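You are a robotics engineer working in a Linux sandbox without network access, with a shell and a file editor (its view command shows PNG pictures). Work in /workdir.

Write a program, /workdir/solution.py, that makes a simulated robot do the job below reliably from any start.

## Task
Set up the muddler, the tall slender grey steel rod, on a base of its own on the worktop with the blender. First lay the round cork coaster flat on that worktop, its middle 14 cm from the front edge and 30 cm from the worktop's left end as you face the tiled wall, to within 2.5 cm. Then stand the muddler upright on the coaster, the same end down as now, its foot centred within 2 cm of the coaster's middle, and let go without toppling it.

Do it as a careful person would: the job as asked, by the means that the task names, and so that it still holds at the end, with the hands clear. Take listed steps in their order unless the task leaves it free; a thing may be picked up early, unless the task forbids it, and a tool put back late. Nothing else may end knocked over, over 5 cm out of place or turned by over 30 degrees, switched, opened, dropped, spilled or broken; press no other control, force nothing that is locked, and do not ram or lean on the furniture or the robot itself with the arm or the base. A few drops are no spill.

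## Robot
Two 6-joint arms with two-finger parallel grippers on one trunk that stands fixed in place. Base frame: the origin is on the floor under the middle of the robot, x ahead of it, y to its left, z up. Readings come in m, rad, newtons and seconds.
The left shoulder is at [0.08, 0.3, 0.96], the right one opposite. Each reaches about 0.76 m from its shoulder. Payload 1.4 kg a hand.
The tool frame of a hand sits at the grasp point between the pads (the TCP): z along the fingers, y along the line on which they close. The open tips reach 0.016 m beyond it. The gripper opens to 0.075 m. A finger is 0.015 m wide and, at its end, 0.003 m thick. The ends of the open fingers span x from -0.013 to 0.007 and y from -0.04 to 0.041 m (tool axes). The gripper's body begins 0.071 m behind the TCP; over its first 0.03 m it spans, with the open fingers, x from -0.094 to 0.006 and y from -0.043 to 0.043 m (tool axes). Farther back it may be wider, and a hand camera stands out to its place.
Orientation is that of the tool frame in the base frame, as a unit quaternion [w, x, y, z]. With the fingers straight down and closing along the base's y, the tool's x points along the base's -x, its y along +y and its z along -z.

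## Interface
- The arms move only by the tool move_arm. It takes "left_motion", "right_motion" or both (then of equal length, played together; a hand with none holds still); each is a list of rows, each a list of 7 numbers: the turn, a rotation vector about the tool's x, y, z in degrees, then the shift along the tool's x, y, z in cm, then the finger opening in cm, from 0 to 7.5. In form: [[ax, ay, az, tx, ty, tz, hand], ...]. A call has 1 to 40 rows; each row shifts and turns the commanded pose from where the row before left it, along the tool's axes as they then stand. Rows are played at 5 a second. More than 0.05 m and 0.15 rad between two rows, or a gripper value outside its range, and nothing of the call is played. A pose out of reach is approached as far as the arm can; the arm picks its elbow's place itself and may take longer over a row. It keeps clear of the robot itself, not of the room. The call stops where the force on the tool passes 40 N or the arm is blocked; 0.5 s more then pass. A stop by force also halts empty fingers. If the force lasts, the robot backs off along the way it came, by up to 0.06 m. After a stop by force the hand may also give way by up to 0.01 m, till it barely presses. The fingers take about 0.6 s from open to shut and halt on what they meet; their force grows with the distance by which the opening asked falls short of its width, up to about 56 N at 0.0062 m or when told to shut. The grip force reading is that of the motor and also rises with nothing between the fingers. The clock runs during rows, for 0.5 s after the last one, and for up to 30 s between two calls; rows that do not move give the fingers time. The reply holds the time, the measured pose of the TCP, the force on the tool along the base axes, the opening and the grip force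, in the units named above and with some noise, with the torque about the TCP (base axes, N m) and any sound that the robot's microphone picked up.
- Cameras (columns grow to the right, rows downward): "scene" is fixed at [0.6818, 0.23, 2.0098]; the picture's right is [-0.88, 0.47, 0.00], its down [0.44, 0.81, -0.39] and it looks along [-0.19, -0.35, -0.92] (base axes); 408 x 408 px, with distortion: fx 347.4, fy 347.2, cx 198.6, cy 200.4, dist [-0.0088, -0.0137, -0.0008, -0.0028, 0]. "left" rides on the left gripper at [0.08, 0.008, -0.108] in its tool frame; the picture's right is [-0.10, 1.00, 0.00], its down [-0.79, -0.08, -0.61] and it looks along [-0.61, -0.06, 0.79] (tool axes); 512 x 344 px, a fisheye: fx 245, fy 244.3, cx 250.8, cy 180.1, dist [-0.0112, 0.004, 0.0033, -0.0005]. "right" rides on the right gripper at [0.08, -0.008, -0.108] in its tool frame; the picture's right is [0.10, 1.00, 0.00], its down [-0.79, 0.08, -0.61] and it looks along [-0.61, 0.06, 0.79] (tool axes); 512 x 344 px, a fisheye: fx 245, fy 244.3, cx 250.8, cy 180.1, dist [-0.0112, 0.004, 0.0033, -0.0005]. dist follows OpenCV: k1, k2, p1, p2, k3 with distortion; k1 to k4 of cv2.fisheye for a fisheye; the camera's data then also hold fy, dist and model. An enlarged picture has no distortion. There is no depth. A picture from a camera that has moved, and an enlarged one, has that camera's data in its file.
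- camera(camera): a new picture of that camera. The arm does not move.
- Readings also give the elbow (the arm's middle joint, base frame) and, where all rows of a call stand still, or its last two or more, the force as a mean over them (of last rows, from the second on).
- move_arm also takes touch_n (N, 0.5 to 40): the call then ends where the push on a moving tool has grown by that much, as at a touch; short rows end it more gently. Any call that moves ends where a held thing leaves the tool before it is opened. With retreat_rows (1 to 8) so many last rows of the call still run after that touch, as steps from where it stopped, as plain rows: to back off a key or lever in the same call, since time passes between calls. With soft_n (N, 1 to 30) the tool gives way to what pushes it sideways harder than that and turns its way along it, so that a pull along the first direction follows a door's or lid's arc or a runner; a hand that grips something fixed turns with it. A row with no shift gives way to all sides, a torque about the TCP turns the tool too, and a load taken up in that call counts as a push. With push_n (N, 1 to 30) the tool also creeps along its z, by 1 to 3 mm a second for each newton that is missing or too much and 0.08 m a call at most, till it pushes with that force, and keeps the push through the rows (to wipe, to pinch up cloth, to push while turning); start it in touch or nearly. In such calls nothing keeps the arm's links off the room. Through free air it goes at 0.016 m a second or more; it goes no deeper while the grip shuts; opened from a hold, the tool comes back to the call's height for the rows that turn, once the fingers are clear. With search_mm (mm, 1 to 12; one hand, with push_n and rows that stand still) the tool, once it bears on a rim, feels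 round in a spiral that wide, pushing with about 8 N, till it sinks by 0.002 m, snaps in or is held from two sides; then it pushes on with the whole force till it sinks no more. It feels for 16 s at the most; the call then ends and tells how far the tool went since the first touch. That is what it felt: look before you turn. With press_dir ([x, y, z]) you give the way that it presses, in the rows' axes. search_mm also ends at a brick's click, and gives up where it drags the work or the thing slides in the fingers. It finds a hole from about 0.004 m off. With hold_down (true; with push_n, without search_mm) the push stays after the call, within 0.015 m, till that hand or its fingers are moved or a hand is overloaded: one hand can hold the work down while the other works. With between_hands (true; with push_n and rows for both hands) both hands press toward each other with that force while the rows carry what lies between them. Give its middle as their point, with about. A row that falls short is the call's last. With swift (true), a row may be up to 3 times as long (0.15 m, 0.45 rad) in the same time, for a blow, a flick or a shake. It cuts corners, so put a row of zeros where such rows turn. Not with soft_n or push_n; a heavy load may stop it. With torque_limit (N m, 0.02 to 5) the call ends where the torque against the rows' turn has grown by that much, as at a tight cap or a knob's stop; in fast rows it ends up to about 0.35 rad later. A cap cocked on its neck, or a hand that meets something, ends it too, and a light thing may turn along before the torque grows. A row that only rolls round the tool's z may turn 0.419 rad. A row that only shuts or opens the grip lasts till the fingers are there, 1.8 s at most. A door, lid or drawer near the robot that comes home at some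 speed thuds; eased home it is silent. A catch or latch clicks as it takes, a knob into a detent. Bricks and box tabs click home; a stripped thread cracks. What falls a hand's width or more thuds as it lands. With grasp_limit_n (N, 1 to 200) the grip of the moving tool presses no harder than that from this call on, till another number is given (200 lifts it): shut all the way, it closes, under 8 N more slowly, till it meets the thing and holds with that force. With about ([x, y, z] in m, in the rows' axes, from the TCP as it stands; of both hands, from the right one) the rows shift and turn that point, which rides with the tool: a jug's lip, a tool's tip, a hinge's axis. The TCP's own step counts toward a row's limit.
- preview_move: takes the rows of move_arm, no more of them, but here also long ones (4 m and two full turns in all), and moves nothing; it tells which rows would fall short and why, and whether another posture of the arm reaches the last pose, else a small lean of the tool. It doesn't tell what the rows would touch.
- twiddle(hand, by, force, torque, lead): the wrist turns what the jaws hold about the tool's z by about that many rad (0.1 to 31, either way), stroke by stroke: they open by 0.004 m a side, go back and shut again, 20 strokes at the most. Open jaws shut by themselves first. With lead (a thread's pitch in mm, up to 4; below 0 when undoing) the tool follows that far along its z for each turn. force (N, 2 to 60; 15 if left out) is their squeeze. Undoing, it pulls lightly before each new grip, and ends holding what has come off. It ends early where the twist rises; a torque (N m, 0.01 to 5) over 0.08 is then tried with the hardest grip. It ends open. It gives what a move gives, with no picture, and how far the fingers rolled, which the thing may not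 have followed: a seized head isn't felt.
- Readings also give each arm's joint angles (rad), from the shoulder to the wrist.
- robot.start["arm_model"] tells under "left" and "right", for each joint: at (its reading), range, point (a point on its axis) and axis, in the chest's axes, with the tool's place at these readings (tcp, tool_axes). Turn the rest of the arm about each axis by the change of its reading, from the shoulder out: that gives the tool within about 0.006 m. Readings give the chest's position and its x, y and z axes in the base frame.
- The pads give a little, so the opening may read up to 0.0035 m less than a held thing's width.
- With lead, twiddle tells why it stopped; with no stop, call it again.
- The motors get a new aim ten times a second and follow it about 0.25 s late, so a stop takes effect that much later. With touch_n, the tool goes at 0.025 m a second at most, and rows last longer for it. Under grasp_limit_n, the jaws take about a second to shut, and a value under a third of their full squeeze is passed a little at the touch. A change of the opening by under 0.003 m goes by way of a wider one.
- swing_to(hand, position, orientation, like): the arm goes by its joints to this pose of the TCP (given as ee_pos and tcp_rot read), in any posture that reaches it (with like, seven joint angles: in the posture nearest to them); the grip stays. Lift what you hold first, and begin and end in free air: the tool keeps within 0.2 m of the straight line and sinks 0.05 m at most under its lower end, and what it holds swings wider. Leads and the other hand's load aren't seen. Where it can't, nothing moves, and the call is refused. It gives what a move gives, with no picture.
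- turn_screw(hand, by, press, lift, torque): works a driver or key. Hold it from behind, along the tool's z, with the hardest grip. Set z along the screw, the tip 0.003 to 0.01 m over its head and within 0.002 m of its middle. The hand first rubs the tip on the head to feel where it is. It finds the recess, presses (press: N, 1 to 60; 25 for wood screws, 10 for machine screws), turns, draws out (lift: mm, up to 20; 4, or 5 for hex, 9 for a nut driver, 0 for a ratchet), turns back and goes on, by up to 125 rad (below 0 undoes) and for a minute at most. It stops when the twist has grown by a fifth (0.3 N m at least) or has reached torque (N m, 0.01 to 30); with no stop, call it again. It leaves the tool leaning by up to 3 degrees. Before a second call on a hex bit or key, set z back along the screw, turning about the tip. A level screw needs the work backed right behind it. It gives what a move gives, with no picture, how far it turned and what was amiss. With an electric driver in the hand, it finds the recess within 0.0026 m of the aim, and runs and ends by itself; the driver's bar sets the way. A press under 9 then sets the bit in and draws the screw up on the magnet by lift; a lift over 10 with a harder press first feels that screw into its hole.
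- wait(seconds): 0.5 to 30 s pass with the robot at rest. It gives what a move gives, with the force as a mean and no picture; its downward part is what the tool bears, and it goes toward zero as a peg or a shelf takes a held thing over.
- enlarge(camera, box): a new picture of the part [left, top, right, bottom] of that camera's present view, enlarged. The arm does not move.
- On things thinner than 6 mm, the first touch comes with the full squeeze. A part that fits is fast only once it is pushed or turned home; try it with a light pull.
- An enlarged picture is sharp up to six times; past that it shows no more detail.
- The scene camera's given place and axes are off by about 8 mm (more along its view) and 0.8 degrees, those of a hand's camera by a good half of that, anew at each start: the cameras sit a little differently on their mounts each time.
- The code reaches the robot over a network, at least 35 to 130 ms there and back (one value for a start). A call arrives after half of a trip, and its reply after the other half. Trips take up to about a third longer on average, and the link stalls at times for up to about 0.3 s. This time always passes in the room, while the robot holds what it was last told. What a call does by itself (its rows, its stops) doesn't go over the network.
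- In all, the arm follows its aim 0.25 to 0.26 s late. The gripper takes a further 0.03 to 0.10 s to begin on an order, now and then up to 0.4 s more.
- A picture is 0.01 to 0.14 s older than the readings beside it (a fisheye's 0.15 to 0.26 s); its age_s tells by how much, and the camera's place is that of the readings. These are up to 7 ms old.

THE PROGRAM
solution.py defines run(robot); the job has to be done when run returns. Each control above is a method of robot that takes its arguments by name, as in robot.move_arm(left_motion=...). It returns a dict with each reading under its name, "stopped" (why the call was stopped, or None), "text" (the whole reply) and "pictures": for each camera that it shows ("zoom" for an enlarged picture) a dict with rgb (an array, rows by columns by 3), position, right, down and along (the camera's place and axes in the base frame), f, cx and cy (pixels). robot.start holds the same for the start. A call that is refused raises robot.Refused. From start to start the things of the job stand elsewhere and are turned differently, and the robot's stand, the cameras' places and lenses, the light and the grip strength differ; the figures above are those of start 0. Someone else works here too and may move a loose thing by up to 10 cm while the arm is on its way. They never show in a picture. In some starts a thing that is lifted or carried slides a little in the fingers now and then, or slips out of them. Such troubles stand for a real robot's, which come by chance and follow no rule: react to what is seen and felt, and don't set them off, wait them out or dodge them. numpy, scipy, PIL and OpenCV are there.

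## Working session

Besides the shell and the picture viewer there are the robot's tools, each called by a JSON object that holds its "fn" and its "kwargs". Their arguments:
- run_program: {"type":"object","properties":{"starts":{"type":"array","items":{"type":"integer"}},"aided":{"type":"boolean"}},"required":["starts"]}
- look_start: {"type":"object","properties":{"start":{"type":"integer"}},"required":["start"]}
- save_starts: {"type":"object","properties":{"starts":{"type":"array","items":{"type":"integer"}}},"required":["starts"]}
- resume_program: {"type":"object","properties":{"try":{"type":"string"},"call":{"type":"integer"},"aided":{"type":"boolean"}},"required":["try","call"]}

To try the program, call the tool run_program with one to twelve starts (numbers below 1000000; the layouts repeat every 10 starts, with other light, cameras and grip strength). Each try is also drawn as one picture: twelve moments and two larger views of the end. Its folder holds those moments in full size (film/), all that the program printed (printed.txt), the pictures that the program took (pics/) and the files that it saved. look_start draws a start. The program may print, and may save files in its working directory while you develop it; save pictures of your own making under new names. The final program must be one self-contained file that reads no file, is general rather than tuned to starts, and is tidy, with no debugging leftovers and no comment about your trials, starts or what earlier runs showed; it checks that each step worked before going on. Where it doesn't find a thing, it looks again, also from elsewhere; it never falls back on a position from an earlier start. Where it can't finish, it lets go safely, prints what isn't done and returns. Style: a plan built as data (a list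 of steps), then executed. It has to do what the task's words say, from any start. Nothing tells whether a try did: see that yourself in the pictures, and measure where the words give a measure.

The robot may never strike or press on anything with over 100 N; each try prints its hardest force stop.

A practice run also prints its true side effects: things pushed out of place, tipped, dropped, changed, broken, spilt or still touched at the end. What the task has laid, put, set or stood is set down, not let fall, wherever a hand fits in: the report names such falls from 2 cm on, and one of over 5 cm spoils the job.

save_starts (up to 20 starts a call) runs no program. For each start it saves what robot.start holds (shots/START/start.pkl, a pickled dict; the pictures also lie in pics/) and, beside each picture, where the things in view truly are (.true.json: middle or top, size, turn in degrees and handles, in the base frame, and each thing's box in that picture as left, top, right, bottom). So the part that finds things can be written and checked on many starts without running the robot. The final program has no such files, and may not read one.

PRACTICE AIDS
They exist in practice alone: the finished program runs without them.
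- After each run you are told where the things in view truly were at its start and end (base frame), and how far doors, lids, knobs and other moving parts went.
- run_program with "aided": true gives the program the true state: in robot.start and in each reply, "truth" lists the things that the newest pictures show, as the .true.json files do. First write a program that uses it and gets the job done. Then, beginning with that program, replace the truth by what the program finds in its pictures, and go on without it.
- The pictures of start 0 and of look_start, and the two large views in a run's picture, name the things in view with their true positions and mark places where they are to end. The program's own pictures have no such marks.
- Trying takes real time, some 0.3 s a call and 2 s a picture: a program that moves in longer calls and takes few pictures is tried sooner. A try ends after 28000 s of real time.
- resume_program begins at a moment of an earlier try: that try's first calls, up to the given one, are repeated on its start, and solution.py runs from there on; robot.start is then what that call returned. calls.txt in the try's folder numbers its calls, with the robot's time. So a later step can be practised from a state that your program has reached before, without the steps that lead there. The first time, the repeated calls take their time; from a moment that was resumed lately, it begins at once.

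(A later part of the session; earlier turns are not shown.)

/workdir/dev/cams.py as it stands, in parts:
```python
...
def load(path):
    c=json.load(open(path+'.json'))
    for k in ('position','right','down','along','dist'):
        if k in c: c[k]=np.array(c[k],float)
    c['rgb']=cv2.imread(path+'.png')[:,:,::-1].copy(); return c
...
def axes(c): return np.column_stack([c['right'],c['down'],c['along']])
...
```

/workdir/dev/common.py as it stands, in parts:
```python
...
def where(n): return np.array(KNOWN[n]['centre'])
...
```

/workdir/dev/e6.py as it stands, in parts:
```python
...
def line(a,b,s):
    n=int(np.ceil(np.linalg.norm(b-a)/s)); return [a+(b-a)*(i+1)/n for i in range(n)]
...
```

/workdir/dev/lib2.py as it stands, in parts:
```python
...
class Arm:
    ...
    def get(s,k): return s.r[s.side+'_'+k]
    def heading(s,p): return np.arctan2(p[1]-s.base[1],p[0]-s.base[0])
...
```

View /workdir/dev/a.png

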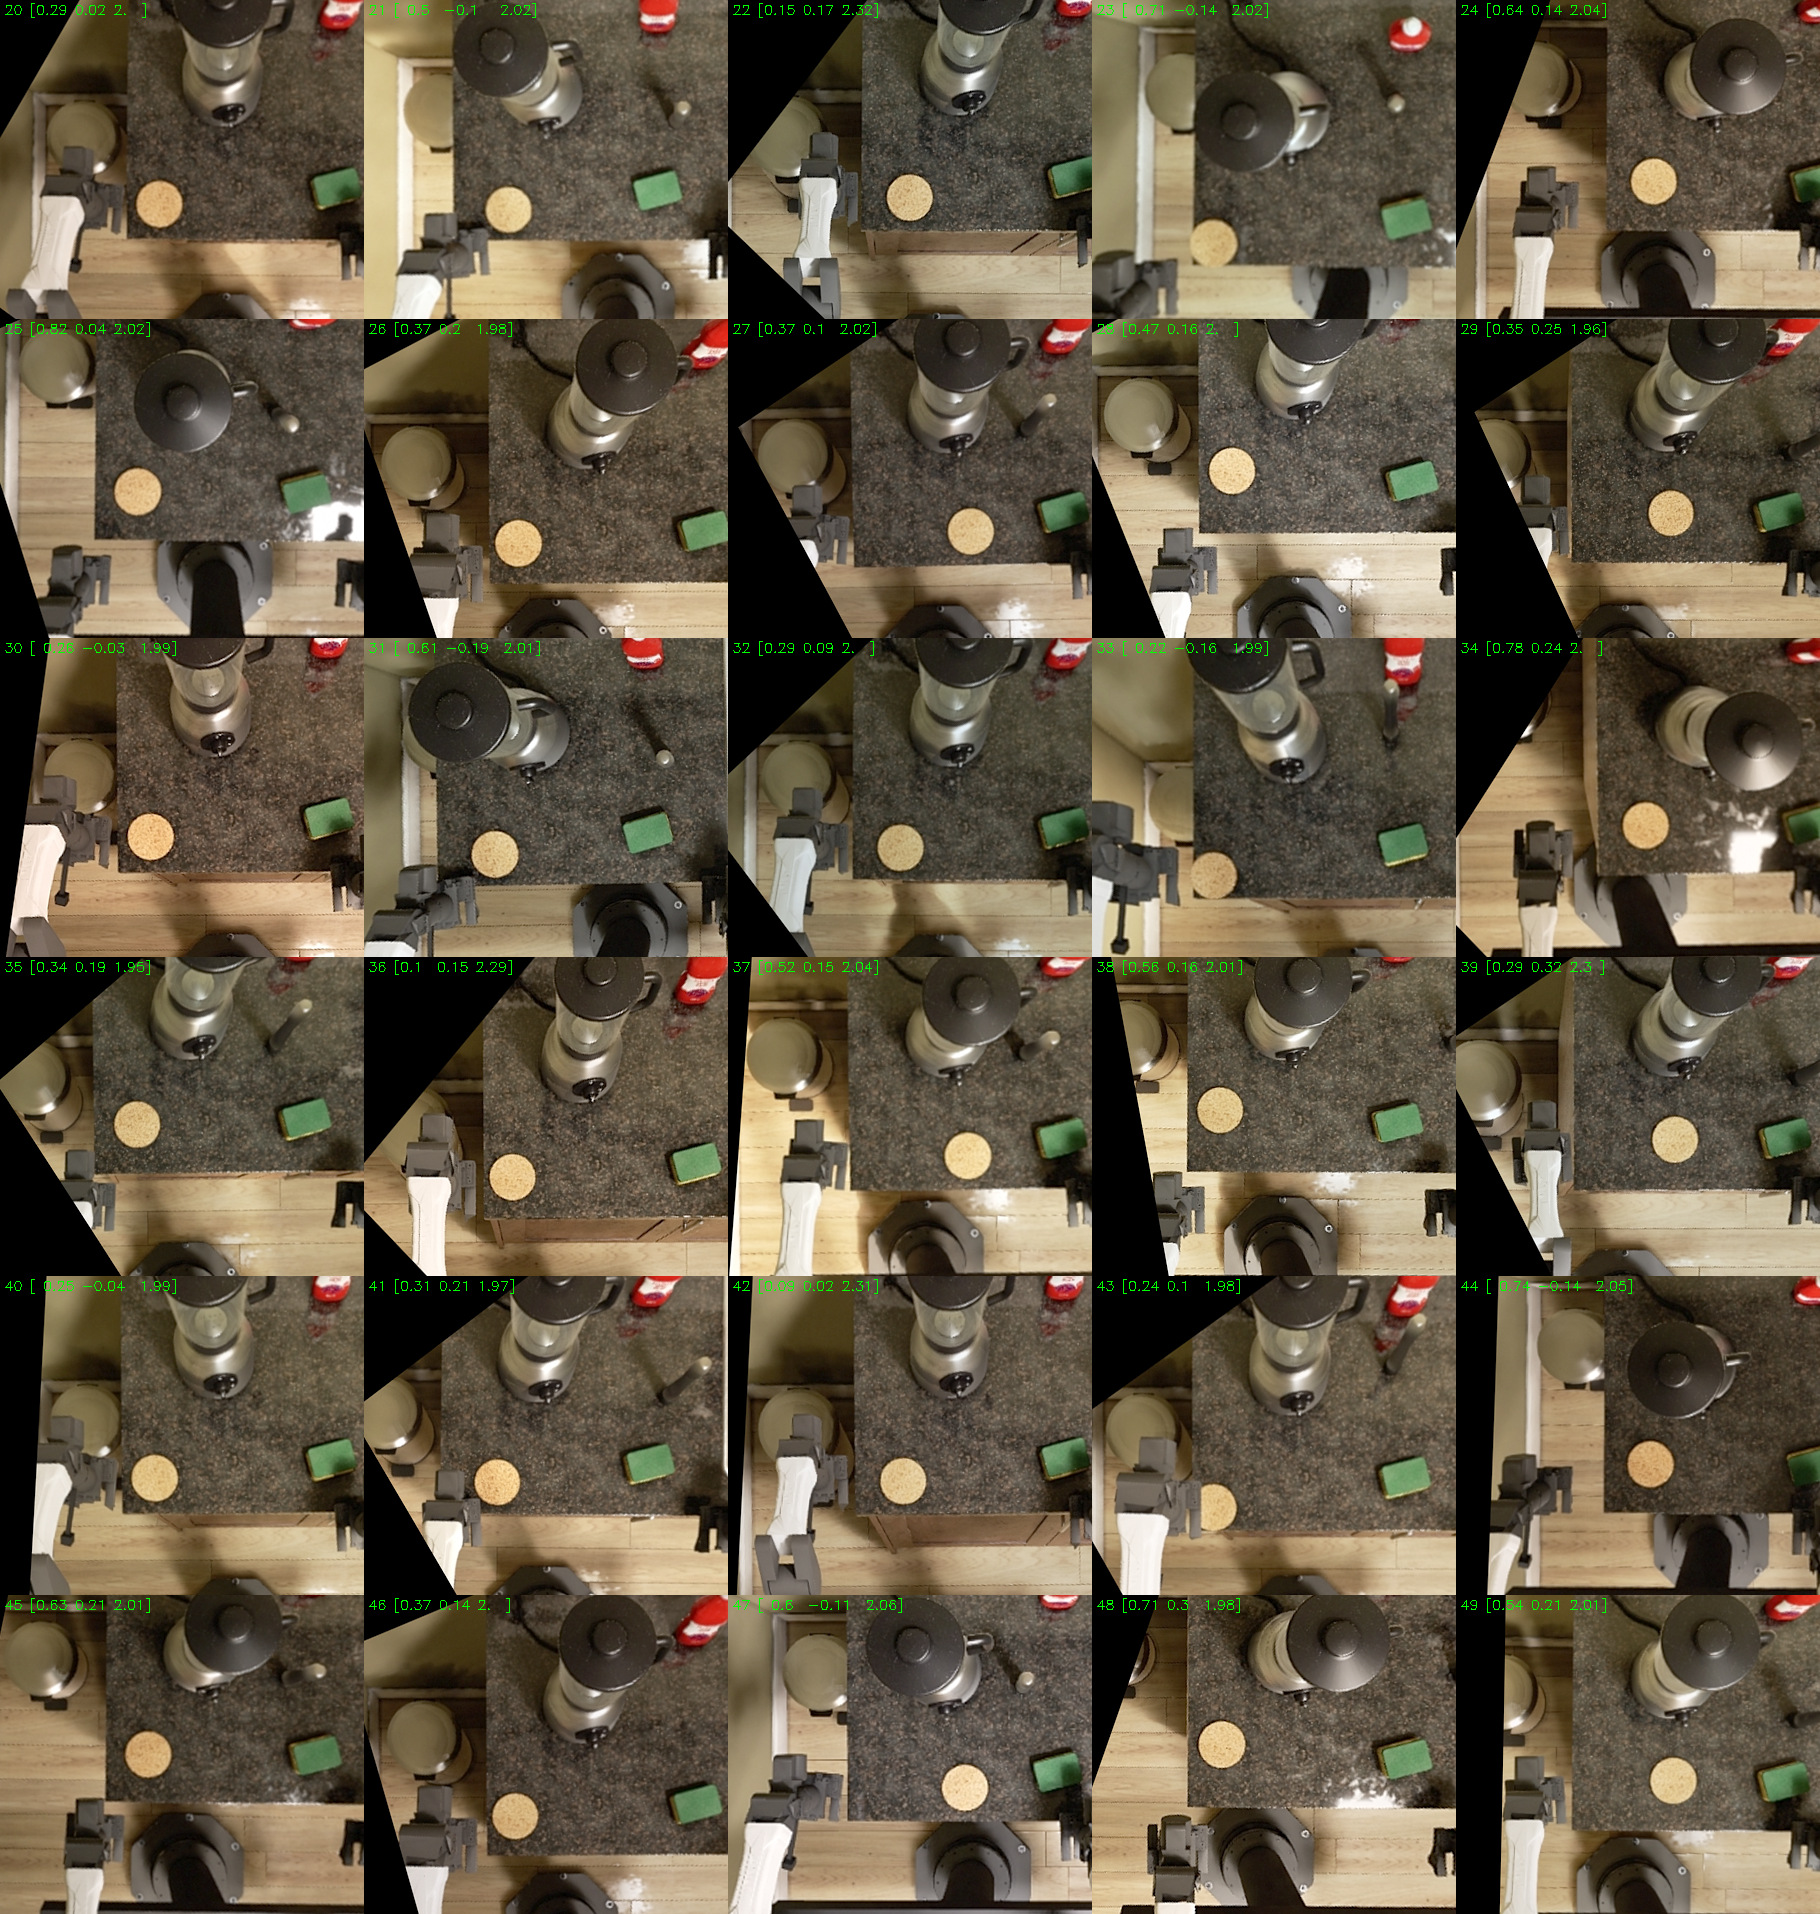

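```bash
mkdir -p /workdir/src; cd /workdir; cat > src/a_head.py <<'E'
"""Slide the cork coaster to its place on the worktop, then stand the muddler on it."""
from dataclasses import dataclass

import cv2
import numpy as np
from scipy.optimize import least_squares
from scipy.spatial.transform import Rotation

# The job: the coaster's middle from the front edge and from the left end (m).
FROM_FRONT, FROM_LEFT = 0.14, 0.30

# Sizes of the things (m).
TOP = 0.91
SLAB_THICKNESS = 0.035
COASTER_RADIUS, COASTER_THICKNESS = 0.05, 0.006
MUDDLER_HEIGHT, HEAD_HEIGHT, HEAD_RADIUS = 0.205, 0.035, 0.018

UP = np.array([0.0, 0.0, 1.0])


class GiveUp(Exception):
    """A step cannot be finished."""


# ---------------------------------------------------------------- geometry

def flat(heading):
    """The level unit vector with this heading."""
    return np.stack([np.cos(heading), np.sin(heading), np.zeros_like(heading)], -1)


def heading_of(vector):
    return np.arctan2(vector[1], vector[0])


def at_height(point, z):
    return np.array([point[0], point[1], z])


def apart(a, b):
    """The level distance between two points."""
    return np.hypot(a[0] - b[0], a[1] - b[1])


def turn_matrix(vector):
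    return Rotation.from_rotvec(vector).as_matrix()


def turn_vector(matrix):
    return Rotation.from_matrix(matrix).as_rotvec()


def hand_axes(heading, pitch):
    """Tool axes with the fingers pitched down by so many degrees, closing on a level line."""
    pitch = np.radians(pitch)
    z = np.cos(pitch) * flat(heading) - np.sin(pitch) * UP
    y = np.cross(UP, flat(heading))
    return np.column_stack([np.cross(y, z), y, z])

E
cat > src/b_view.py <<'E'

# ---------------------------------------------------------------- pictures

class View:
    """A picture with its camera."""

    def __init__(self, picture):
        self.rgb = np.asarray(picture["rgb"], np.float32) / 255
        self.position = np.array(picture["position"], float)
        self.axes = np.column_stack([picture[k] for k in ("right", "down", "along")]).astype(float)
        self.focal = np.array([picture["f"], picture.get("fy", picture["f"])], float)
        self.centre = np.array([picture["cx"], picture["cy"]], float)
        self.fisheye = picture.get("model") == "fisheye"
        self.dist = np.array(picture.get("dist", np.zeros(5)), float)

    def turn(self, matrix, pivot):
        """Correct the camera's pose by a turn about the pivot."""
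        self.axes = matrix @ self.axes
        self.position = pivot + matrix @ (self.position - pivot)

    def _fisheye_gain(self, angle):
        return 1 + sum(k * angle ** (2 * i + 2) for i, k in enumerate(self.dist))

    def project(self, points):
        x, y, z = np.moveaxis((points - self.position) @ self.axes, -1, 0)
        if self.fisheye:
            off_axis = np.hypot(x, y) + 1e-12
            angle = np.arctan2(off_axis, z)
            scale = angle * self._fisheye_gain(angle) / off_axis
            a, b = x * scale, y * scale
        else:
            k1, k2, p1, p2, k3 = self.dist
            x, y = x / np.maximum(z, 1e-3), y / np.maximum(z, 1e-3)
            r = np.minimum(x * x + y * y, 1.0)
            scale = 1 + k1 * r + k2 * r ** 2 + k3 * r ** 3
            a = x * scale + 2 * p1 * x * y + p2 * (r + 2 * x * x)
            b = y * scale + p1 * (r + 2 * y * y) + 2 * p2 * x * y
        return self.centre + self.focal * np.stack([a, b], -1)

    def rays(self, pixels):
        """Unit directions, in the base frame, of the pixels of a hand camera."""
        plane = (pixels - self.centre) / self.focal
        radius = angle = np.linalg.norm(plane, axis=-1, keepdims=True) + 1e-12
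        for _ in range(5):
            angle = radius / self._fisheye_gain(angle)
        return np.concatenate([plane / radius * np.sin(angle), np.cos(angle)], -1) @ self.axes.T

    def at_pixels(self, pixels):
        """Colours at a two-dimensional array of pixels; NaN outside the picture."""
        return cv2.remap(self.rgb, pixels.astype(np.float32), None, cv2.INTER_LINEAR,
                         borderValue=(np.nan,) * 3)

    def colours(self, points):
        return self.at_pixels(self.project(points))


def upright_correction(view):
    """The turn that lines a hand picture's straight edges up with the room's axes."""
    grey = cv2.resize(np.uint8(view.rgb.mean(2) * 255), None, fx=2, fy=2, interpolation=cv2.INTER_CUBIC)
    found = cv2.createLineSegmentDetector(cv2.LSD_REFINE_STD, 0.8, 0.6, 1.0).detect(grey)[0]
    if found is None:
        return np.eye(3)
    ends = (found.reshape(-1, 2, 2) + 0.5) / 2 - 0.5
    length = np.linalg.norm(ends[:, 0] - ends[:, 1], axis=1)
    across, down = (ends.mean(1) - view.centre).T
    on_gripper = (down > -40) & (np.abs(across) < 75 + (down + 40) * 0.95)
    keep = (length > 8) & (np.hypot(across, down) < 245) & ~on_gripper
    normals = np.cross(view.rays(ends[keep, 0]), view.rays(ends[keep, 1]))
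    normals /= np.linalg.norm(normals, axis=1, keepdims=True)
    turn = np.eye(3)
    for spread in np.radians([6, 5, 4, 3, 3, 2, 2, 1.5, 1.5, 1, 1, 1, 1, 1]):
        turned = normals @ turn.T
        axis = np.eye(3)[np.abs(turned).argmin(1)]
        misfit = (turned * axis).sum(1)
        slope = np.cross(turned, axis)
        weighted = slope.T * np.minimum(length[keep], 40) / 10 / (1 + (misfit / spread) ** 2) ** 2
        step = np.linalg.solve(weighted @ slope + 0.1 * np.eye(3), weighted @ misfit + 0.1 * turn_vector(turn))
        turn = turn_matrix(-step) @ turn
    return turn


def grid(origin, first, second, first_steps, second_steps):
    return origin + first_steps[:, None, None] * first + second_steps[None, :, None] * second


def blurred(values, rows, columns):
    return cv2.blur(np.asarray(values, np.float32), (columns, rows), borderType=cv2.BORDER_REPLICATE)

E
cat > src/c_top.py <<'E'

# ---------------------------------------------------------------- the worktop

@dataclass
class Worktop:
    """The front left corner, and the unit vectors towards the wall and along the front edge."""
    corner: np.ndarray
    inward: np.ndarray
    rightward: np.ndarray

    def point(self, depth, along):
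        return self.corner + depth * self.inward + along * self.rightward

    def measure(self, points):
        """Distances from the front edge and from the left end."""
        return (points - self.corner) @ self.inward, (points - self.corner) @ self.rightward

    def under(self, points, margin=0.0):
        depth, along = self.measure(points)
        return (depth > margin) & (along > margin)


def tone(colours):
    """Lightness and two tints, scaled so that a step of 1 is a plain difference."""
    red, green, blue = np.moveaxis(np.log(colours + 0.04), -1, 0)
    return np.stack([(red + green + blue) / 3 / 0.5, (red + green - 2 * blue) / 0.3, (red - green) / 0.15], -1)


def edge_strength(view, stone, start, along, inward, offsets):
    """For lines at these offsets, how much of half a metre of each has stone inside and none outside."""
    pitch = offsets[1] - offsets[0]
    strip = 2 * int(0.003 / pitch) + 1
    colours = view.colours(grid(start, inward, along, offsets, np.arange(0.01, 0.5, 0.003)))
    seen = ~np.isnan(colours[..., 0])
    tones = tone(blurred(np.nan_to_num(colours), strip, 9))
    outside, inside = np.roll(tones, strip // 2 + 1, 0), np.roll(tones, -(strip // 2 + 1), 0)
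    seen &= np.roll(seen, strip, 0) & np.roll(seen, -strip, 0)
    stony = 1 / (1 + (np.linalg.norm(np.roll(tones, -strip - 1, 0) - stone, axis=-1) / 1.2) ** 4)
    change = np.linalg.norm(outside - stone, axis=-1) - np.linalg.norm(inside - stone, axis=-1)
    strength = (np.tanh(change / 1.5) * stony * seen).mean(1)
    strength[:strip + 1] = strength[-strip - 1:] = 0
    return strength


def find_worktop(view):
    """The worktop in a scene picture, or None."""
    ahead = view.colours(grid(TOP * UP, flat(0.0), flat(np.pi / 2), np.arange(0.45, 0.85, 0.004),
                              np.arange(-0.3, 0.2, 0.004)))
    stone = np.nanmedian(tone(blurred(ahead, 5, 5)).reshape(-1, 3), axis=0)

    def best_fit(corner, yaws, offsets):
        fits = []
        for yaw in yaws:
            inward, rightward = flat(yaw), flat(yaw - np.pi / 2)
            front = edge_strength(view, stone, corner, rightward, inward, offsets)
            depth = offsets[front.argmax()] * inward
            left = edge_strength(view, stone, corner + depth, inward, rightward, offsets)
            found = Worktop(corner + depth + offsets[left.argmax()] * rightward, inward, rightward)
            fits.append((front.max() + left.max(), min(front.max(), left.max()), yaw, found))
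        return max(fits, key=lambda fit: fit[0])[1:]

    _, yaw, rough = best_fit(np.array([0.42, 0.25, TOP]), np.radians(np.arange(-8, 8.1, 0.8)),
                             np.arange(-0.25, 0.25, 0.003))
    strength, _, worktop = best_fit(rough.corner, yaw + np.radians(np.arange(-1, 1.1, 0.2)),
                                    np.arange(-0.02, 0.02, 0.001))
    if strength < 0.12:
        return None
    # From outside an edge, the camera sees the slab's lower edge as the outline.
    overhang = np.minimum(worktop.measure(view.position), 0) * SLAB_THICKNESS / (view.position[2] - TOP)
    worktop.corner = worktop.point(*-overhang)
    worktop.strength = strength
    return worktop

E
cat > src/d_coaster.py <<'E'

# ---------------------------------------------------------------- the coaster

def corkiness(colours):
    red, green, blue = np.moveaxis(colours, -1, 0)
    return np.minimum(red, 1.3 * green) - blue


def fit_coaster(view, guess, height_doubt):
    """Fit the rim near the guess. Gives the middle of the top face and the share of the rim that was seen."""
    angles = np.linspace(0, 2 * np.pi, 72, endpoint=False)
    outward = flat(angles)
    middle = np.array(guess, float)
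    for reach in (0.016, 0.009, 0.005):
        facing = outward @ (view.position - middle) > COASTER_RADIUS
        rim = COASTER_RADIUS * outward - np.outer(facing, UP) * COASTER_THICKNESS / 2
        pixels = view.project(middle + rim)
        along = np.roll(pixels, -1, 0) - np.roll(pixels, 1, 0)
        along /= np.linalg.norm(along, axis=1, keepdims=True)
        normal = along[:, ::-1] * [1, -1]
        normal *= np.sign(((pixels - view.project(middle)) * normal).sum(1, keepdims=True))
        per_metre = view.focal[0] / np.linalg.norm(middle - view.position)
        offsets = np.linspace(-1, 1, 41) * max(3.0, reach * per_metre)
        cork = np.mean([corkiness(view.at_pixels((pixels + side * along)[:, None] + offsets[:, None] * normal[:, None]))
                        for side in (-1, 0, 1)], axis=0)
        level = np.nanmedian(corkiness(view.colours(middle + np.array([0.5, 0.7])[:, None, None] * rim)))
        if not level > 0.1:
            return middle, 0.0
        cork = blurred(np.nan_to_num(np.clip(cork / level, 0, 0.9), nan=0.5), 1, 5)
        drop = cork[:, :-8] - cork[:, 8:]
        clear = drop.max(1) > 0.25
        edge = pixels + offsets[4:-4][drop.argmax(1)][:, None] * normal
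        weight = clear * np.where(facing, 0.6, 1.0)

        def misses(point):
            return ((view.project(point + rim) - edge) * normal).sum(1)

        def residuals(point):
            return np.append(weight * misses(point), (point[2] - guess[2]) / height_doubt)

        middle = least_squares(residuals, middle, loss="soft_l1", f_scale=0.7, x_scale=0.01).x
    return middle, np.mean(clear & (np.abs(misses(middle)) < max(1.0, 0.002 * per_metre)))


def find_coaster(view, near, reach, allowed=None, height_doubt=1e-4):
    """The middle of the coaster's top face within reach of a point, or None."""
    pitch = 0.003
    steps = np.arange(-reach - 0.07, reach + 0.07, pitch)
    points = grid(near, flat(0.0), flat(np.pi / 2), steps, steps)
    cork = np.nan_to_num(np.clip(corkiness(view.colours(points)), 0, 0.35)).astype(np.float32)
    radius = np.hypot(*np.mgrid[-23:24, -23:24]) * pitch
    disc, ring = radius < COASTER_RADIUS - 0.004, np.abs(radius - COASTER_RADIUS - 0.011) < 0.007
    score = cv2.filter2D(cork, -1, disc / disc.sum() - ring / ring.sum())
    score[np.linalg.norm(points - near, axis=-1) > reach] = 0
    if allowed is not None:
        score[~allowed(points)] = 0
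    if score.max() < 0.05:
        return None
    middle, seen = fit_coaster(view, points[np.unravel_index(score.argmax(), score.shape)], height_doubt)
    find_coaster.info = (round(float(score.max()), 2), round(float(seen), 2))
    return middle if seen > 0.4 else None

E
cat > dev/t1.py <<'E'
import pickle,json,time,sys
exec(''.join(open(f'src/{n}.py').read() for n in ('a_head','b_view','c_top','d_coaster')))
np.set_printoptions(precision=1,suppress=True,linewidth=160)
def tr(n): return {t['name']:t for t in json.load(open(f'shots/{n}/pics/000_scene.true.json'))['things']}
E=[]
for n in range(60):
    v=View(pickle.load(open(f'shots/{n}/start.pkl','rb'))['pictures']['scene']); T=tr(n); t=time.time()
    w=find_worktop(v)
    if w is None: print(n,'no worktop'); continue
    c=find_coaster(v,w.point(0.25,0.3)+0.006*UP,0.4,w.under)
    top=T['left back bar worktop']['top']; corner=np.array([top[0]-0.31,top[1]+0.3,0.91]); ct=np.array(T['coaster']['centre'])
    if c is None: print(n,'no coaster',find_coaster.info); continue
    e=(np.array(w.measure(c))-[ct[0]-corner[0],corner[1]-ct[1]])*1000; E.append([*e,*(np.array(w.measure(v.position))*1000)])
    if np.abs(e).max()>2.5 or w.strength<0.25 or find_coaster.info[1]<0.8: print(n,'rel',e,'abs',(c-ct)[:2]*1000,'yaw %.1f'%np.degrees(heading_of(w.inward)),'str %.2f'%w.strength,find_coaster.info,np.array(w.measure(v.position))*100,'%.1fs'%(time.time()-t))
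E=np.array(E); print(E[:,:2].mean(0),E[:,:2].std(0),np.abs(E[:,:2]).max(0))
E
python dev/t1.py
```

```text
1 rel [ 2.6 -5.8] abs [12.9 -9.8] yaw 0.6 str 0.26 (0.29, 1.0) [35.6 29.7] 0.4s
2 rel [-5.  -3.1] abs [-3.1 -7.8] yaw 0.6 str 0.41 (0.29, 1.0) [-10.8  14.2] 0.4s
3 rel [-5.6  6.6] abs [ 8.2 -9. ] yaw -0.6 str 0.23 (0.22, 0.69) [19.  61.8] 0.3s
4 rel [0.1 4.2] abs [1.1 3.3] yaw 0.6 str 0.50 (0.29, 1.0) [12.5  4.7] 0.5s
5 rel [-0.1 -4.9] abs [35.2 -5.7] yaw 0.2 str 0.30 (0.26, 1.0) [ 5.7 53.2] 0.5s
6 rel [-4.3  1.6] abs [-8.9 -3.6] yaw -0.0 str 0.48 (0.28, 1.0) [-10.6  22.7] 0.5s
7 rel [ 0.  -4.1] abs [-0.3 -6.1] yaw 0.6 str 0.35 (0.27, 1.0) [ 7.9 52.7] 0.5s
8 rel [-1.2 -3.9] abs [-9.4 -0.1] yaw -0.2 str 0.62 (0.28, 1.0) [ 11.4 -18. ] 0.5s
9 rel [-3.9  3.3] abs [1.1 0.1] yaw 0.2 str 0.52 (0.27, 1.0) [-3.8  7. ] 0.5s
11 rel [-4.6 -5.6] abs [-8.4  0.2] yaw -0.4 str 0.18 (0.28, 1.0) [29.2 -5.8] 0.5s
12 rel [-1.3  3.9] abs [ 2.7 -0.9] yaw -0.0 str 0.58 (0.27, 0.97) [2.9 5.9] 0.5s
13 rel [-2.9  4.7] abs [25.3 -2. ] yaw 0.8 str 0.41 (0.2, 0.85) [-19.5  35.9] 0.5s
14 rel [0.9 5.9] abs [ 1.5 -6.2] yaw 0.2 str 0.41 (0.27, 0.97) [-13.3  18.9] 0.5s
15 rel [-5.7 -2.7] abs [-16.7  12.7] yaw -0.0 str 0.45 (0.3, 1.0) [12.  58.4] 0.5s
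16 rel [-4.6  4.5] abs [-3.8 -1.4] yaw -0.8 str 0.64 (0.28, 1.0) [4.8 9.8] 0.5s
17 rel [-3.  -4.5] abs [10.9  8.1] yaw 0.6 str 0.48 (0.28, 1.0) [12.1 -5.8] 0.5s
18 rel [ 3.5 -1.3] abs [-22.6   0.5] yaw 1.0 str 0.24 (0.29, 1.0) [42.3  2.8] 0.5s
20 rel [-3.1  2.9] abs [-3.9 -7.4] yaw -0.4 str 0.41 (0.28, 1.0) [-8.7 19.9] 0.5s
21 rel [-1.5 -7.3] abs [ -8.1 -21.4] yaw 0.2 str 0.25 (0.27, 0.99) [12.6 39.6] 0.4s
22 rel [-5.2  3.2] abs [ 17.4 -22.5] yaw -0.2 str 0.46 (0.31, 1.0) [-24.9   3.9] 0.5s
23 rel [ 3.6 -3.6] abs [-8.5 -2.5] yaw -0.6 str 0.20 (0.19, 0.53) [39.7 40.6] 0.5s
25 rel [ 3.3 -2.5] abs [-14.1  12.3] yaw 0.4 str 0.35 (0.29, 1.0) [41.2 25.3] 0.5s
26 rel [-0.4  3.9] abs [-8.6 -5.7] yaw 0.4 str 0.67 (0.26, 1.0) [5.3 2.9] 0.5s
27 rel [-1.3  3.2] abs [-19.5  -3.8] yaw 1.0 str 0.55 (0.29, 1.0) [ 1.4 12.6] 0.4s
28 rel [-1.3  4.3] abs [  1.7 -14.3] yaw -0.0 str 0.65 (0.29, 1.0) [ 3.8 11. ] 0.5s
29 rel [-4.2 -3.8] abs [-16.1  21.5] yaw 0.4 str 0.54 (0.29, 1.0) [-1.4 -0.6] 0.5s
30 rel [-1.1  6.1] abs [ 7.6 11.7] yaw -0.2 str 0.44 (0.27, 1.0) [-12.7  27.6] 0.4s
33 rel [-1.9 -3.1] abs [ 0.7 -1.9] yaw 0.4 str 0.31 (0.19, 0.68) [-11.6  43. ] 0.5sTraceback (most recent call last):
  File "/workdir/dev/t1.py", line 11, in <module>
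    top=T['left back bar worktop']['top']; corner=np.array([top[0]-0.31,top[1]+0.3,0.91]); ct=np.array(T['coaster']['centre'])
        ~^^^^^^^^^^^^^^^^^^^^^^^^^
KeyError: 'left back bar worktop'
```

```bash
cd /workdir; ls src; cat > dev/t1.py <<'E'
import pickle,json,time,sys
exec(''.join(open(f'src/{n}.py').read() for n in ('a_head','b_view','c_top','d_coaster')))
np.set_printoptions(precision=1,suppress=True,linewidth=160)
def tr(n): return {t['name']:t for t in json.load(open(f'shots/{n}/pics/000_scene.true.json'))['things']}
LAY={}
for n in range(60):
    for k,t in tr(n).items(): LAY.setdefault(n%10,{}).setdefault(k,t)
E=[]
for n in range(60):
    v=View(pickle.load(open(f'shots/{n}/start.pkl','rb'))['pictures']['scene']); T=dict(LAY[n%10]); T.update(tr(n)); t=time.time()
    w=find_worktop(v)
    if w is None: print(n,'no worktop'); continue
    c=find_coaster(v,w.point(0.25,0.3)+0.006*UP,0.4,w.under)
    top=T['left back bar worktop']['top']; corner=np.array([top[0]-0.31,top[1]+0.3,0.91]); ct=np.array(T['coaster']['centre'])
    if c is None: print(n,'no coaster',find_coaster.info); continue
    e=(np.array(w.measure(c))-[ct[0]-corner[0],corner[1]-ct[1]])*1000; E.append([*e,*(np.array(w.measure(v.position))*1000)])
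    if np.abs(e).max()>5 or w.strength<0.22 or find_coaster.info[1]<0.7: print(n,'rel',e,'abs',(c-ct)[:2]*1000,'yaw %.1f'%np.degrees(heading_of(w.inward)),'str %.2f'%w.strength,find_coaster.info,np.array(w.measure(v.position))*100,'%.1fs'%(time.time()-t))
E=np.array(E); print(E[:,:2].mean(0),E[:,:2].std(0),np.abs(E[:,:2]).max(0))
import matplotlib; matplotlib.use('Agg'); import matplotlib.pyplot as p
f,a=p.subplots(1,2,figsize=(10,4)); a[0].plot(E[:,2],E[:,0],'.'); a[1].plot(E[:,3],E[:,1],'.'); p.savefig('dev/a.png')
E
python dev/t1.py
```

```text
a_head.py
b_view.py
c_top.py
d_coaster.py
1 rel [ 2.6 -5.8] abs [12.9 -9.8] yaw 0.6 str 0.26 (0.29, 1.0) [35.6 29.7] 0.5s
3 rel [-5.6  6.6] abs [ 8.2 -9. ] yaw -0.6 str 0.23 (0.22, 0.69) [19.  61.8] 0.5s
11 rel [-4.6 -5.6] abs [-8.4  0.2] yaw -0.4 str 0.18 (0.28, 1.0) [29.2 -5.8] 0.5s
14 rel [0.9 5.9] abs [ 1.5 -6.2] yaw 0.2 str 0.41 (0.27, 0.97) [-13.3  18.9] 0.5s
15 rel [-5.7 -2.7] abs [-16.7  12.7] yaw -0.0 str 0.45 (0.3, 1.0) [12.  58.4] 0.5s
21 rel [-1.5 -7.3] abs [ -8.1 -21.4] yaw 0.2 str 0.25 (0.27, 0.99) [12.6 39.6] 0.5s
22 rel [-5.2  3.2] abs [ 17.4 -22.5] yaw -0.2 str 0.46 (0.31, 1.0) [-24.9   3.9] 0.5s
23 rel [ 3.6 -3.6] abs [-8.5 -2.5] yaw -0.6 str 0.20 (0.19, 0.53) [39.7 40.6] 0.5s
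30 rel [-1.1  6.1] abs [ 7.6 11.7] yaw -0.2 str 0.44 (0.27, 1.0) [-12.7  27.6] 0.5s
33 rel [-1.9 -3.1] abs [ 0.7 -1.9] yaw 0.4 str 0.31 (0.19, 0.68) [-11.6  43. ] 0.5s
34 rel [-2.4 -5.3] abs [0.9 9.4] yaw 0.8 str 0.30 (0.26, 1.0) [40.4 -6. ] 0.4s
35 rel [-5.7  3.8] abs [-4.3 14.4] yaw 0.6 str 0.57 (0.29, 1.0) [-9.3 10. ] 0.5s
40 rel [-1.7  5. ] abs [0.5 3. ] yaw -0.0 str 0.43 (0.27, 1.0) [-13.5  27.7] 0.5s
42 rel [-1.9  5. ] abs [ 0.7 -8.8] yaw 0.2 str 0.48 (0.28, 0.97) [-29.3  20.5] 0.5s
43 rel [0.1 2.7] abs [14.6 -1.2] yaw 0.6 str 0.46 (0.2, 0.54) [-10.9  17.3] 0.6s
44 rel [ 5.8 -4.2] abs [-0.7 -2.8] yaw 0.8 str 0.23 (0.29, 1.0) [36.2 31. ] 0.5s
48 rel [1.3 6. ] abs [7.  8.3] yaw -0.2 str 0.30 (0.26, 1.0) [27.3 -0.4] 0.5s
51 rel [-6.3  3.2] abs [-1.1  6.7] yaw 0.4 str 0.47 (0.29, 1.0) [-22.2  11.4] 0.5s
53 rel [-2.2 -3.8] abs [-3.5  8.6] yaw 0.2 str 0.28 (0.17, 0.65) [13.7 41.7] 0.5s
58 rel [-2.1 -5.9] abs [19.1 16.7] yaw 0.2 str 0.32 (0.28, 1.0) [ 35.7 -11.1] 0.5s
59 rel [-7.  -1.5] abs [  3.8 -12.9] yaw -0.2 str 0.50 (0.29, 1.0) [-14.4  16.1] 0.5s
[-1.6  0.2] [2.6 3.9] [7.  7.3]Traceback (most recent call last):
  File "/workdir/dev/t1.py", line 19, in <module>
    import matplotlib; matplotlib.use('Agg'); import matplotlib.pyplot as p
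    ^^^^^^^^^^^^^^^^^
ModuleNotFoundError: No module named 'matplotlib'
```

```bash
cd /workdir; python - <<'E'
s=open('src/c_top.py').read()
a=s.index('def edge_strength'); 
s=s[:a]+'''def find_worktop(view):
    """The worktop in a scene picture, or None."""
    ahead = view.colours(grid(TOP * UP, flat(0.0), flat(np.pi / 2), np.arange(0.45, 0.85, 0.004),
                              np.arange(-0.3, 0.2, 0.004)))
    stone = np.nanmedian(tone(blurred(ahead, 5, 5)).reshape(-1, 3), axis=0)

    def stone_ends(colours):
        unlike = np.linalg.norm(tone(blurred(colours, 3, 9)) - stone, axis=-1)
        outside, inside = np.roll(unlike, 2, 0), np.roll(unlike, -2, 0)
        return np.tanh((outside - inside) / 1.5) / (1 + (np.roll(unlike, -4, 0) / 1.2) ** 4)

    def sharpness(colours):
        slope = np.linalg.norm(np.gradient(blurred(colours, 3, 9), axis=0), axis=-1)
        return slope / (slope.max(0) + 0.01)

    def best_line(measure, start, along, inward, offsets):
        colours = view.colours(grid(start, inward, along, offsets, np.arange(0.01, 0.5, 0.003)))
        seen = blurred(np.isnan(colours[..., 0]), 9, 9) < 1e-3
        strength = (measure(np.nan_to_num(colours)) * seen).mean(1)[4:-4]
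        return strength.max(), start + offsets[4:-4][strength.argmax()] * inward

    def best_corner(measure, start, yaws, offsets):
        fits = []
        for yaw in yaws:
            inward, rightward = flat(yaw), flat(yaw - np.pi / 2)
            front, corner = best_line(measure, start, rightward, inward, offsets)
            left, corner = best_line(measure, corner, inward, rightward, offsets)
            fits.append((front + left, min(front, left), Worktop(corner, inward, rightward)))
        return max(fits, key=lambda fit: fit[0])[1:]

    strength, rough = best_corner(stone_ends, np.array([0.42, 0.25, TOP]), np.radians(np.arange(-8, 8.1, 0.8)),
                                  np.arange(-0.25, 0.25, 0.003))
    if strength < 0.1:
        return None
    yaws = heading_of(rough.inward) + np.radians(np.arange(-1.2, 1.3, 0.2))
    worktop = best_corner(sharpness, rough.corner, yaws, np.arange(-0.016, 0.016, 0.001))[1]
    # From outside an edge, the camera sees the slab's lower edge as the outline.
    outside = np.minimum(worktop.measure(view.position), 0)
    worktop.corner = worktop.point(*-outside * SLAB_THICKNESS / (view.position[2] - TOP))
    worktop.strength = strength
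    return worktop

'''
open('src/c_top.py','w').write(s)
s=open('dev/t1.py').read()
s=s[:s.index('import matplotlib')].replace('>5 or','>3.5 or')+"print(E[np.argsort(E[:,2])][:,[2,0]].T[:,:16]); print(E[np.argsort(E[:,3])][:,[3,1]].T[:,:12])\n"
open('dev/t1.py','w').write(s)
E
python dev/t1.py
```

```text
2 rel [-4.   1.6] abs [-3.1 -7.8] yaw -0.2 str 0.64 (0.29, 1.0) [-10.6  14.9] 0.4s
3 rel [-1.3  3.5] abs [ 8.2 -9. ] yaw 0.6 str 0.27 (0.23, 0.69) [18.2 61.7] 0.5s
4 rel [0.1 4.2] abs [1.1 3.3] yaw 0.6 str 0.57 (0.29, 1.0) [12.5  4.7] 0.4s
5 rel [-0.8  3.6] abs [35.2 -5.7] yaw -0.2 str 0.33 (0.26, 1.0) [ 5.9 54.1] 0.5s
6 rel [-4.3  1.6] abs [-8.9 -3.6] yaw -0.0 str 0.61 (0.28, 1.0) [-10.6  22.7] 0.5s
13 rel [-6.6  2.9] abs [25.2 -2. ] yaw 1.0 str 0.50 (0.2, 0.85) [-19.9  35.6] 0.5s
14 rel [-1.5  4.3] abs [ 1.6 -6.2] yaw 0.4 str 0.54 (0.27, 0.97) [-13.5  18.6] 0.4s
15 rel [0.4 4.4] abs [-16.7  12.7] yaw 0.6 str 0.43 (0.3, 1.0) [12.1 59.2] 0.5s
18 rel [2.  3.8] abs [-22.6   0.5] yaw -0.2 str 0.28 (0.29, 1.0) [42.   2.7] 0.6s
20 rel [-5.3  2.9] abs [-4.  -7.5] yaw -0.4 str 0.59 (0.28, 1.0) [-8.9 19.9] 0.5s
22 rel [-7.9  2.9] abs [ 17.4 -22.4] yaw -0.4 str 0.63 (0.31, 1.0) [-25.2   4. ] 0.5s
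23 rel [2.6 4.4] abs [-8.5 -2.5] yaw -0.6 str 0.19 (0.19, 0.53) [39.6 41.4] 0.4s
29 rel [-4.4  7. ] abs [-16.1  21.5] yaw 0.2 str 0.65 (0.29, 1.0) [-1.5  0.5] 0.5s
30 rel [-3.   3.9] abs [ 7.6 11.7] yaw 0.4 str 0.58 (0.27, 1.0) [-13.1  27.1] 0.5s
31 rel [-0.2  4.1] abs [-22.2   8.3] yaw 1.0 str 0.29 (0.3, 1.0) [25.2 53.7] 0.4s
32 rel [-3.9  2.2] abs [-8.8 -2.5] yaw -0.2 str 0.60 (0.27, 1.0) [-8. 14.] 0.5s
33 rel [-3.9  3.9] abs [ 0.7 -1.9] yaw -0.0 str 0.45 (0.19, 0.68) [-11.5  43.8] 0.5s
35 rel [-4.4  2.6] abs [-4.3 14.4] yaw 1.0 str 0.56 (0.29, 1.0) [-9.2  9.7] 0.4s
36 rel [-6.   2.7] abs [-0.4  7.3] yaw 0.6 str 0.73 (0.26, 1.0) [-23.6   8.7] 0.5s
39 rel [-3.9  0.5] abs [ 9.8 12.1] yaw -0.0 str 0.58 (0.28, 1.0) [-10.3  -7.9] 0.4s
40 rel [-4.4  2.6] abs [0.5 3. ] yaw 0.4 str 0.59 (0.27, 1.0) [-13.9  27.4] 0.5s
41 rel [-4.9  1. ] abs [-1.5  4.5] yaw -0.4 str 0.46 (0.27, 1.0) [-7.2 12.3] 0.5s
42 rel [-4.1  2.9] abs [ 0.6 -8.8] yaw 0.6 str 0.67 (0.28, 0.97) [-29.6  20.1] 0.4s
43 rel [11.1  6.7] abs [14.6 -1.2] yaw -0.6 str 0.50 (0.2, 0.54) [-9.5 18. ] 0.5s
45 rel [-3.6  1.4] abs [ 14.7 -10.1] yaw -0.4 str 0.58 (0.28, 1.0) [18.8  5.8] 0.4s
48 rel [2.1 6.6] abs [7.1 8.3] yaw -0.0 str 0.35 (0.26, 1.0) [27.4 -0.4] 0.4s
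51 rel [-8.7  3.3] abs [-1.1  6.7] yaw -0.0 str 0.49 (0.29, 1.0) [-22.5  11.6] 0.4s
53 rel [-1.6  2.7] abs [-3.4  8.6] yaw 0.4 str 0.26 (0.17, 0.65) [13.7 42.4] 0.4s
57 rel [-4.9  1.8] abs [ 9.4 -6.1] yaw -0.2 str 0.63 (0.27, 1.0) [-13.6  14.7] 0.4s
59 rel [-7.  -1.5] abs [  3.8 -12.9] yaw -0.2 str 0.67 (0.29, 1.0) [-14.4  16.1] 0.4s
[-1.9  2.4] [2.9 1.9] [11.1  7. ]
[[-296.  -252.  -235.9 -224.9 -199.3 -144.  -138.8 -136.1 -135.3 -131.2 -114.8 -106.  -105.5 -103.1  -95.   -92. ]
 [  -4.1   -7.9   -6.    -8.7   -6.6   -7.    -4.4   -4.9   -1.5   -3.    -3.9   -4.    -4.3   -3.9   11.1   -4.4]]
[[-178.7 -106.2  -79.4  -71.4  -65.1  -58.9  -56.9  -54.2  -51.7  -12.8   -3.5    4.8]
 [  -2.3   -0.8    0.5    1.7    1.7   -0.2   -3.    -0.8   -0.1    3.3    6.6    7. ]]
```

```bash
cd /workdir; python - <<'E'
s=open('src/c_top.py').read()
s=s.replace('''    def stone_ends(colours):
        unlike = np.linalg.norm(tone(blurred(colours, 3, 9)) - stone, axis=-1)
        outside, inside = np.roll(unlike, 2, 0), np.roll(unlike, -2, 0)
        return np.tanh((outside - inside) / 1.5) / (1 + (np.roll(unlike, -4, 0) / 1.2) ** 4)

    def sharpness(colours):
        slope = np.linalg.norm(np.gradient(blurred(colours, 3, 9), axis=0), axis=-1)
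        return slope / (slope.max(0) + 0.01)
''','''    def unlike_stone(colours):
        return np.linalg.norm(tone(blurred(colours, 3, 9)) - stone, axis=-1)

    def stone_ends(colours):
        unlike = unlike_stone(colours)
        outside, inside = np.roll(unlike, 2, 0), np.roll(unlike, -2, 0)
        return np.tanh((outside - inside) / 1.5) / (1 + (np.roll(unlike, -4, 0) / 1.2) ** 4)

    def sharpness(colours):
        slope = np.linalg.norm(np.gradient(blurred(colours, 3, 9), axis=0), axis=-1)
        return slope / (slope.max(0) + 0.01) / (1 + (np.roll(unlike_stone(colours), -6, 0) / 1.5) ** 4)
''')
s=s.replace('''    # From outside an edge, the camera sees the slab's lower edge as the outline.
    outside = np.minimum(worktop.measure(view.position), 0)
    worktop.corner = worktop.point(*-outside * SLAB_THICKNESS / (view.position[2] - TOP))
''','').replace('np.arange(-0.016, 0.016, 0.001)','np.arange(-0.018, 0.02, 0.001)')
open('src/c_top.py','w').write(s)
s=open('src/a_head.py').read().replace('SLAB_THICKNESS = 0.035\n','');open('src/a_head.py','w').write(s)
E
sed -i 's/>3.5 or/>4.5 or/' dev/t1.py; python dev/t1.py
```

```text
3 rel [-2.1  5.3] abs [ 8.2 -9. ] yaw 0.4 str 0.27 (0.23, 0.69) [18.3 61.9] 0.4s
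23 rel [1.6 2.5] abs [-8.5 -2.6] yaw -0.6 str 0.19 (0.19, 0.53) [39.5 41.2] 0.4s
33 rel [-0.3  2.8] abs [ 0.7 -1.8] yaw -0.0 str 0.45 (0.19, 0.68) [-11.1  43.7] 0.3s
43 rel [2.2 3.7] abs [14.6 -1.3] yaw 0.4 str 0.50 (0.2, 0.54) [-10.6  17.5] 0.4s
48 rel [2.1 5.7] abs [7.1 8.3] yaw -0.0 str 0.35 (0.26, 1.0) [27.4 -0.4] 0.4s
53 rel [-0.8  0.8] abs [-3.4  8.6] yaw 0.6 str 0.26 (0.17, 0.65) [13.6 42.2] 0.3s
[-0.7  2.3] [1.5 1.5] [4.2 5.7]
[[-288.8 -245.  -230.1 -219.3 -192.  -139.9 -134.4 -131.8 -131.1 -127.1 -111.2 -106.2 -103.7 -102.2 -100.6  -89. ]
 [   3.1   -1.2   -0.1   -3.1    0.8   -3.2    0.    -0.7    2.7    1.1   -0.3    2.2   -1.7   -0.9   -1.4   -1.4]]
[[-174.3 -103.7  -77.5  -69.1  -63.8  -57.1  -55.1  -52.9  -50.   -12.3   -4.4   -4.1]
 [   2.1    1.8    2.4    3.9    3.4    1.6   -1.3    1.5    1.6    3.     5.7   -2.3]]
```

```bash
cd /workdir; cat > dev/t2.py <<'E'
import pickle,json,time,sys,glob
exec(''.join(open(f'src/{n}.py').read() for n in ('a_head','b_view','c_top','d_coaster')))
np.set_printoptions(precision=1,suppress=True,linewidth=160)
ims=[]
for f in sorted(glob.glob('runs/00[69]*/log.pkl')):
    for e in pickle.load(open(f,'rb')):
        if e['side']=='scene' or e['tag'] not in('hover','touch','pushed','low','press','watch','above','down','done'): continue
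        v=View(e['cam']); v.turn(e['rot']@e['skew']@e['rot'].T,e['pos'])
        ct=np.array(e['truth']['coaster']['centre'])+[0,0,0.003]
        find_coaster.info=None
        c=find_coaster(v,ct+[0.02,-0.015,0],0.1,height_doubt=0.008)
        T=e['rot']@e['skew']; d=flat(heading_of(T[:,2])); l=np.cross(UP,d)
        print(f[5:15],e['tag'],e['side'],None if c is None else np.array([(c-ct)@d,(c-ct)@l,(c-ct)[2]])*1000,find_coaster.info,'tcp z %.1f'%(1000*(e['pos'][2]-0.91)),'' if c is None else 'above fit top %.1f'%(1000*(e['pos'][2]-c[2])))
        im=cv2.resize(e['cam']['rgb'][:,:,::-1],None,fx=2,fy=2,interpolation=cv2.INTER_CUBIC).copy()
        if c is not None:
            for z in (0,-0.006):
                for p in v.project(c+z*UP+0.05*flat(np.linspace(0,6.28,60))): cv2.circle(im,tuple(np.int32(p*2+0.5)),1,(255,0,0) if z==0 else (0,255,0),-1)
        im=im[:400,270:740]; cv2.putText(im,f[5:15]+e['tag'],(4,14),0,0.5,(0,255,0),1); ims.append(im)
ims=ims[:20]
while len(ims)%4: ims.append(ims[0]*0)
cv2.imwrite('dev/a.png',np.vstack([np.hstack(ims[i:i+4]) for i in range(0,len(ims),4)]))
E
python dev/t2.py
```

```text
006_start2 hover right [ 4.  14.1 13.9] (0.21, 1.0) tcp z 91.8 above fit top 71.9
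006_start2 low right [ 4.2 13.5 16.3] (0.14, 0.93) tcp z 44.8 above fit top 22.5
006_start2 press right [ 2.4 13.5 14.1] (0.11, 0.92) tcp z 33.9 above fit top 13.8
006_start2 hover right [ 3.5 14.2 12.1] (0.22, 1.0) tcp z 91.7 above fit top 73.6
006_start2 low right [ 4.6 13.3 16.4] (0.14, 0.94) tcp z 47.8 above fit top 25.4
006_start2 hover right [ 4.3 14.1 14.9] (0.2, 1.0) tcp z 90.4 above fit top 69.5
006_start2 low right [ 3.6 13.5 15.6] (0.13, 0.92) tcp z 40.0 above fit top 18.4
006_start2 hover right [ 5.6 12.9 15.4] (0.2, 1.0) tcp z 91.2 above fit top 69.8
006_start2 low right [ 4.  12.3 19.2] (0.12, 0.89) tcp z 41.3 above fit top 16.1
006_start2 watch left [ 12.9 -10.5   0.3] (0.22, 0.78) tcp z 148.2 above fit top 141.9
006_start2 above left [ 7.4 -4.9  1.6] (0.16, 0.61) tcp z 148.2 above fit top 140.6
006_start2 down left [ 6.  -4.8  2.3] (0.12, 0.6) tcp z 148.2 above fit top 139.9
006_start2 done left [ 7.6 -3.6  1.3] (0.14, 0.5) tcp z 148.2 above fit top 140.9
006_start3 hover left [ 6.6 -3.2 -0.6] (0.29, 1.0) tcp z 90.5 above fit top 85.1
006_start3 low left [ 6.9 -3.  -0.8] (0.27, 0.94) tcp z 50.2 above fit top 45.0
006_start3 press left [ 5.6 -1.3 -1.7] (0.23, 0.93) tcp z 23.7 above fit top 19.4
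006_start3 hover left [ 8.1 -3.4 -1.4] (0.28, 1.0) tcp z 88.4 above fit top 83.8
006_start3 low left [ 8.3 -2.9 -1.5] (0.26, 0.9) tcp z 48.0 above fit top 43.5
006_start3 hover left [ 8.3 -4.6 -1.4] (0.29, 1.0) tcp z 89.2 above fit top 84.6
006_start3 low left [ 8.7 -3.5 -1.2] (0.26, 0.93) tcp z 49.5 above fit top 44.7
006_start3 hover left [ 7.5 -3.4 -1.6] (0.29, 1.0) tcp z 89.7 above fit top 85.3
006_start3 low left [ 9.  -2.8 -1.4] (0.26, 0.96) tcp z 49.8 above fit top 45.2
006_start3 watch left [ 9.1 -5.2  0.4] (0.27, 1.0) tcp z 149.2 above fit top 142.8
006_start3 above left [ 7.  -3.8  1.9] (0.14, 0.86) tcp z 149.2 above fit top 141.3
006_start3 down left [ 7.9 -4.9  1.6] (0.12, 0.83) tcp z 149.2 above fit top 141.6
006_start3 done left [ 5.8 -4.1  2.6] (0.11, 0.86) tcp z 149.2 above fit top 140.6
009_start1 hover left [11.9  4.9  0.2] (0.28, 0.79) tcp z 82.9 above fit top 76.7
009_start1 touch left [11.2  1.8  1.7] (0.18, 0.76) tcp z 29.9 above fit top 22.2
009_start1 pushed left [12.8 -4.9  2.4] (0.17, 0.88) tcp z 30.3 above fit top 21.9
009_start1 hover right [-13.1  -5.7 -20.7] (0.22, 1.0) tcp z 84.4 above fit top 99.1
009_start1 touch right [-6.2 -0.  -1.4] (0.18, 0.83) tcp z 25.0 above fit top 20.4
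009_start1 pushed right [-8.5  2.6 -4.8] (0.22, 0.83) tcp z 28.3 above fit top 27.1
009_start3 hover left [10.5  2.7  5. ] (0.26, 0.9) tcp z 82.1 above fit top 71.1
009_start3 touch left [6.5 0.8 1.7] (0.2, 0.94) tcp z 27.2 above fit top 19.5
009_start3 pushed left None None tcp z 25.8 
009_start3 hover right [ 9.9 -1.5 -1.6] (0.25, 0.86) tcp z 98.4 above fit top 94.0
009_start3 touch right [ 9.2 -4.9 -2.5] (0.12, 0.49) tcp z 24.6 above fit top 21.1
009_start3 pushed right [ 7.4 -3.2 -2.9] (0.19, 0.57) tcp z 23.3 above fit top 20.2
009_start4 hover left [0.3 0.5 4.6] (0.27, 0.99) tcp z 84.5 above fit top 73.9
009_start4 touch left None (0.14, 0.24) tcp z 16.6 
009_start4 pushed left [22.3 -0.1  2.6] (0.18, 0.67) tcp z 24.5 above fit top 15.9
009_start4 hover right [15.8 -4.4 -9.1] (0.25, 0.61) tcp z 86.9 above fit top 90.0
009_start4 touch right [ 5.  -3.5 -2.9] (0.14, 0.94) tcp z 24.7 above fit top 21.6
009_start4 pushed right [ 21.1 -14.9  -6.9] (0.14, 0.42) tcp z 22.0 above fit top 22.9
```

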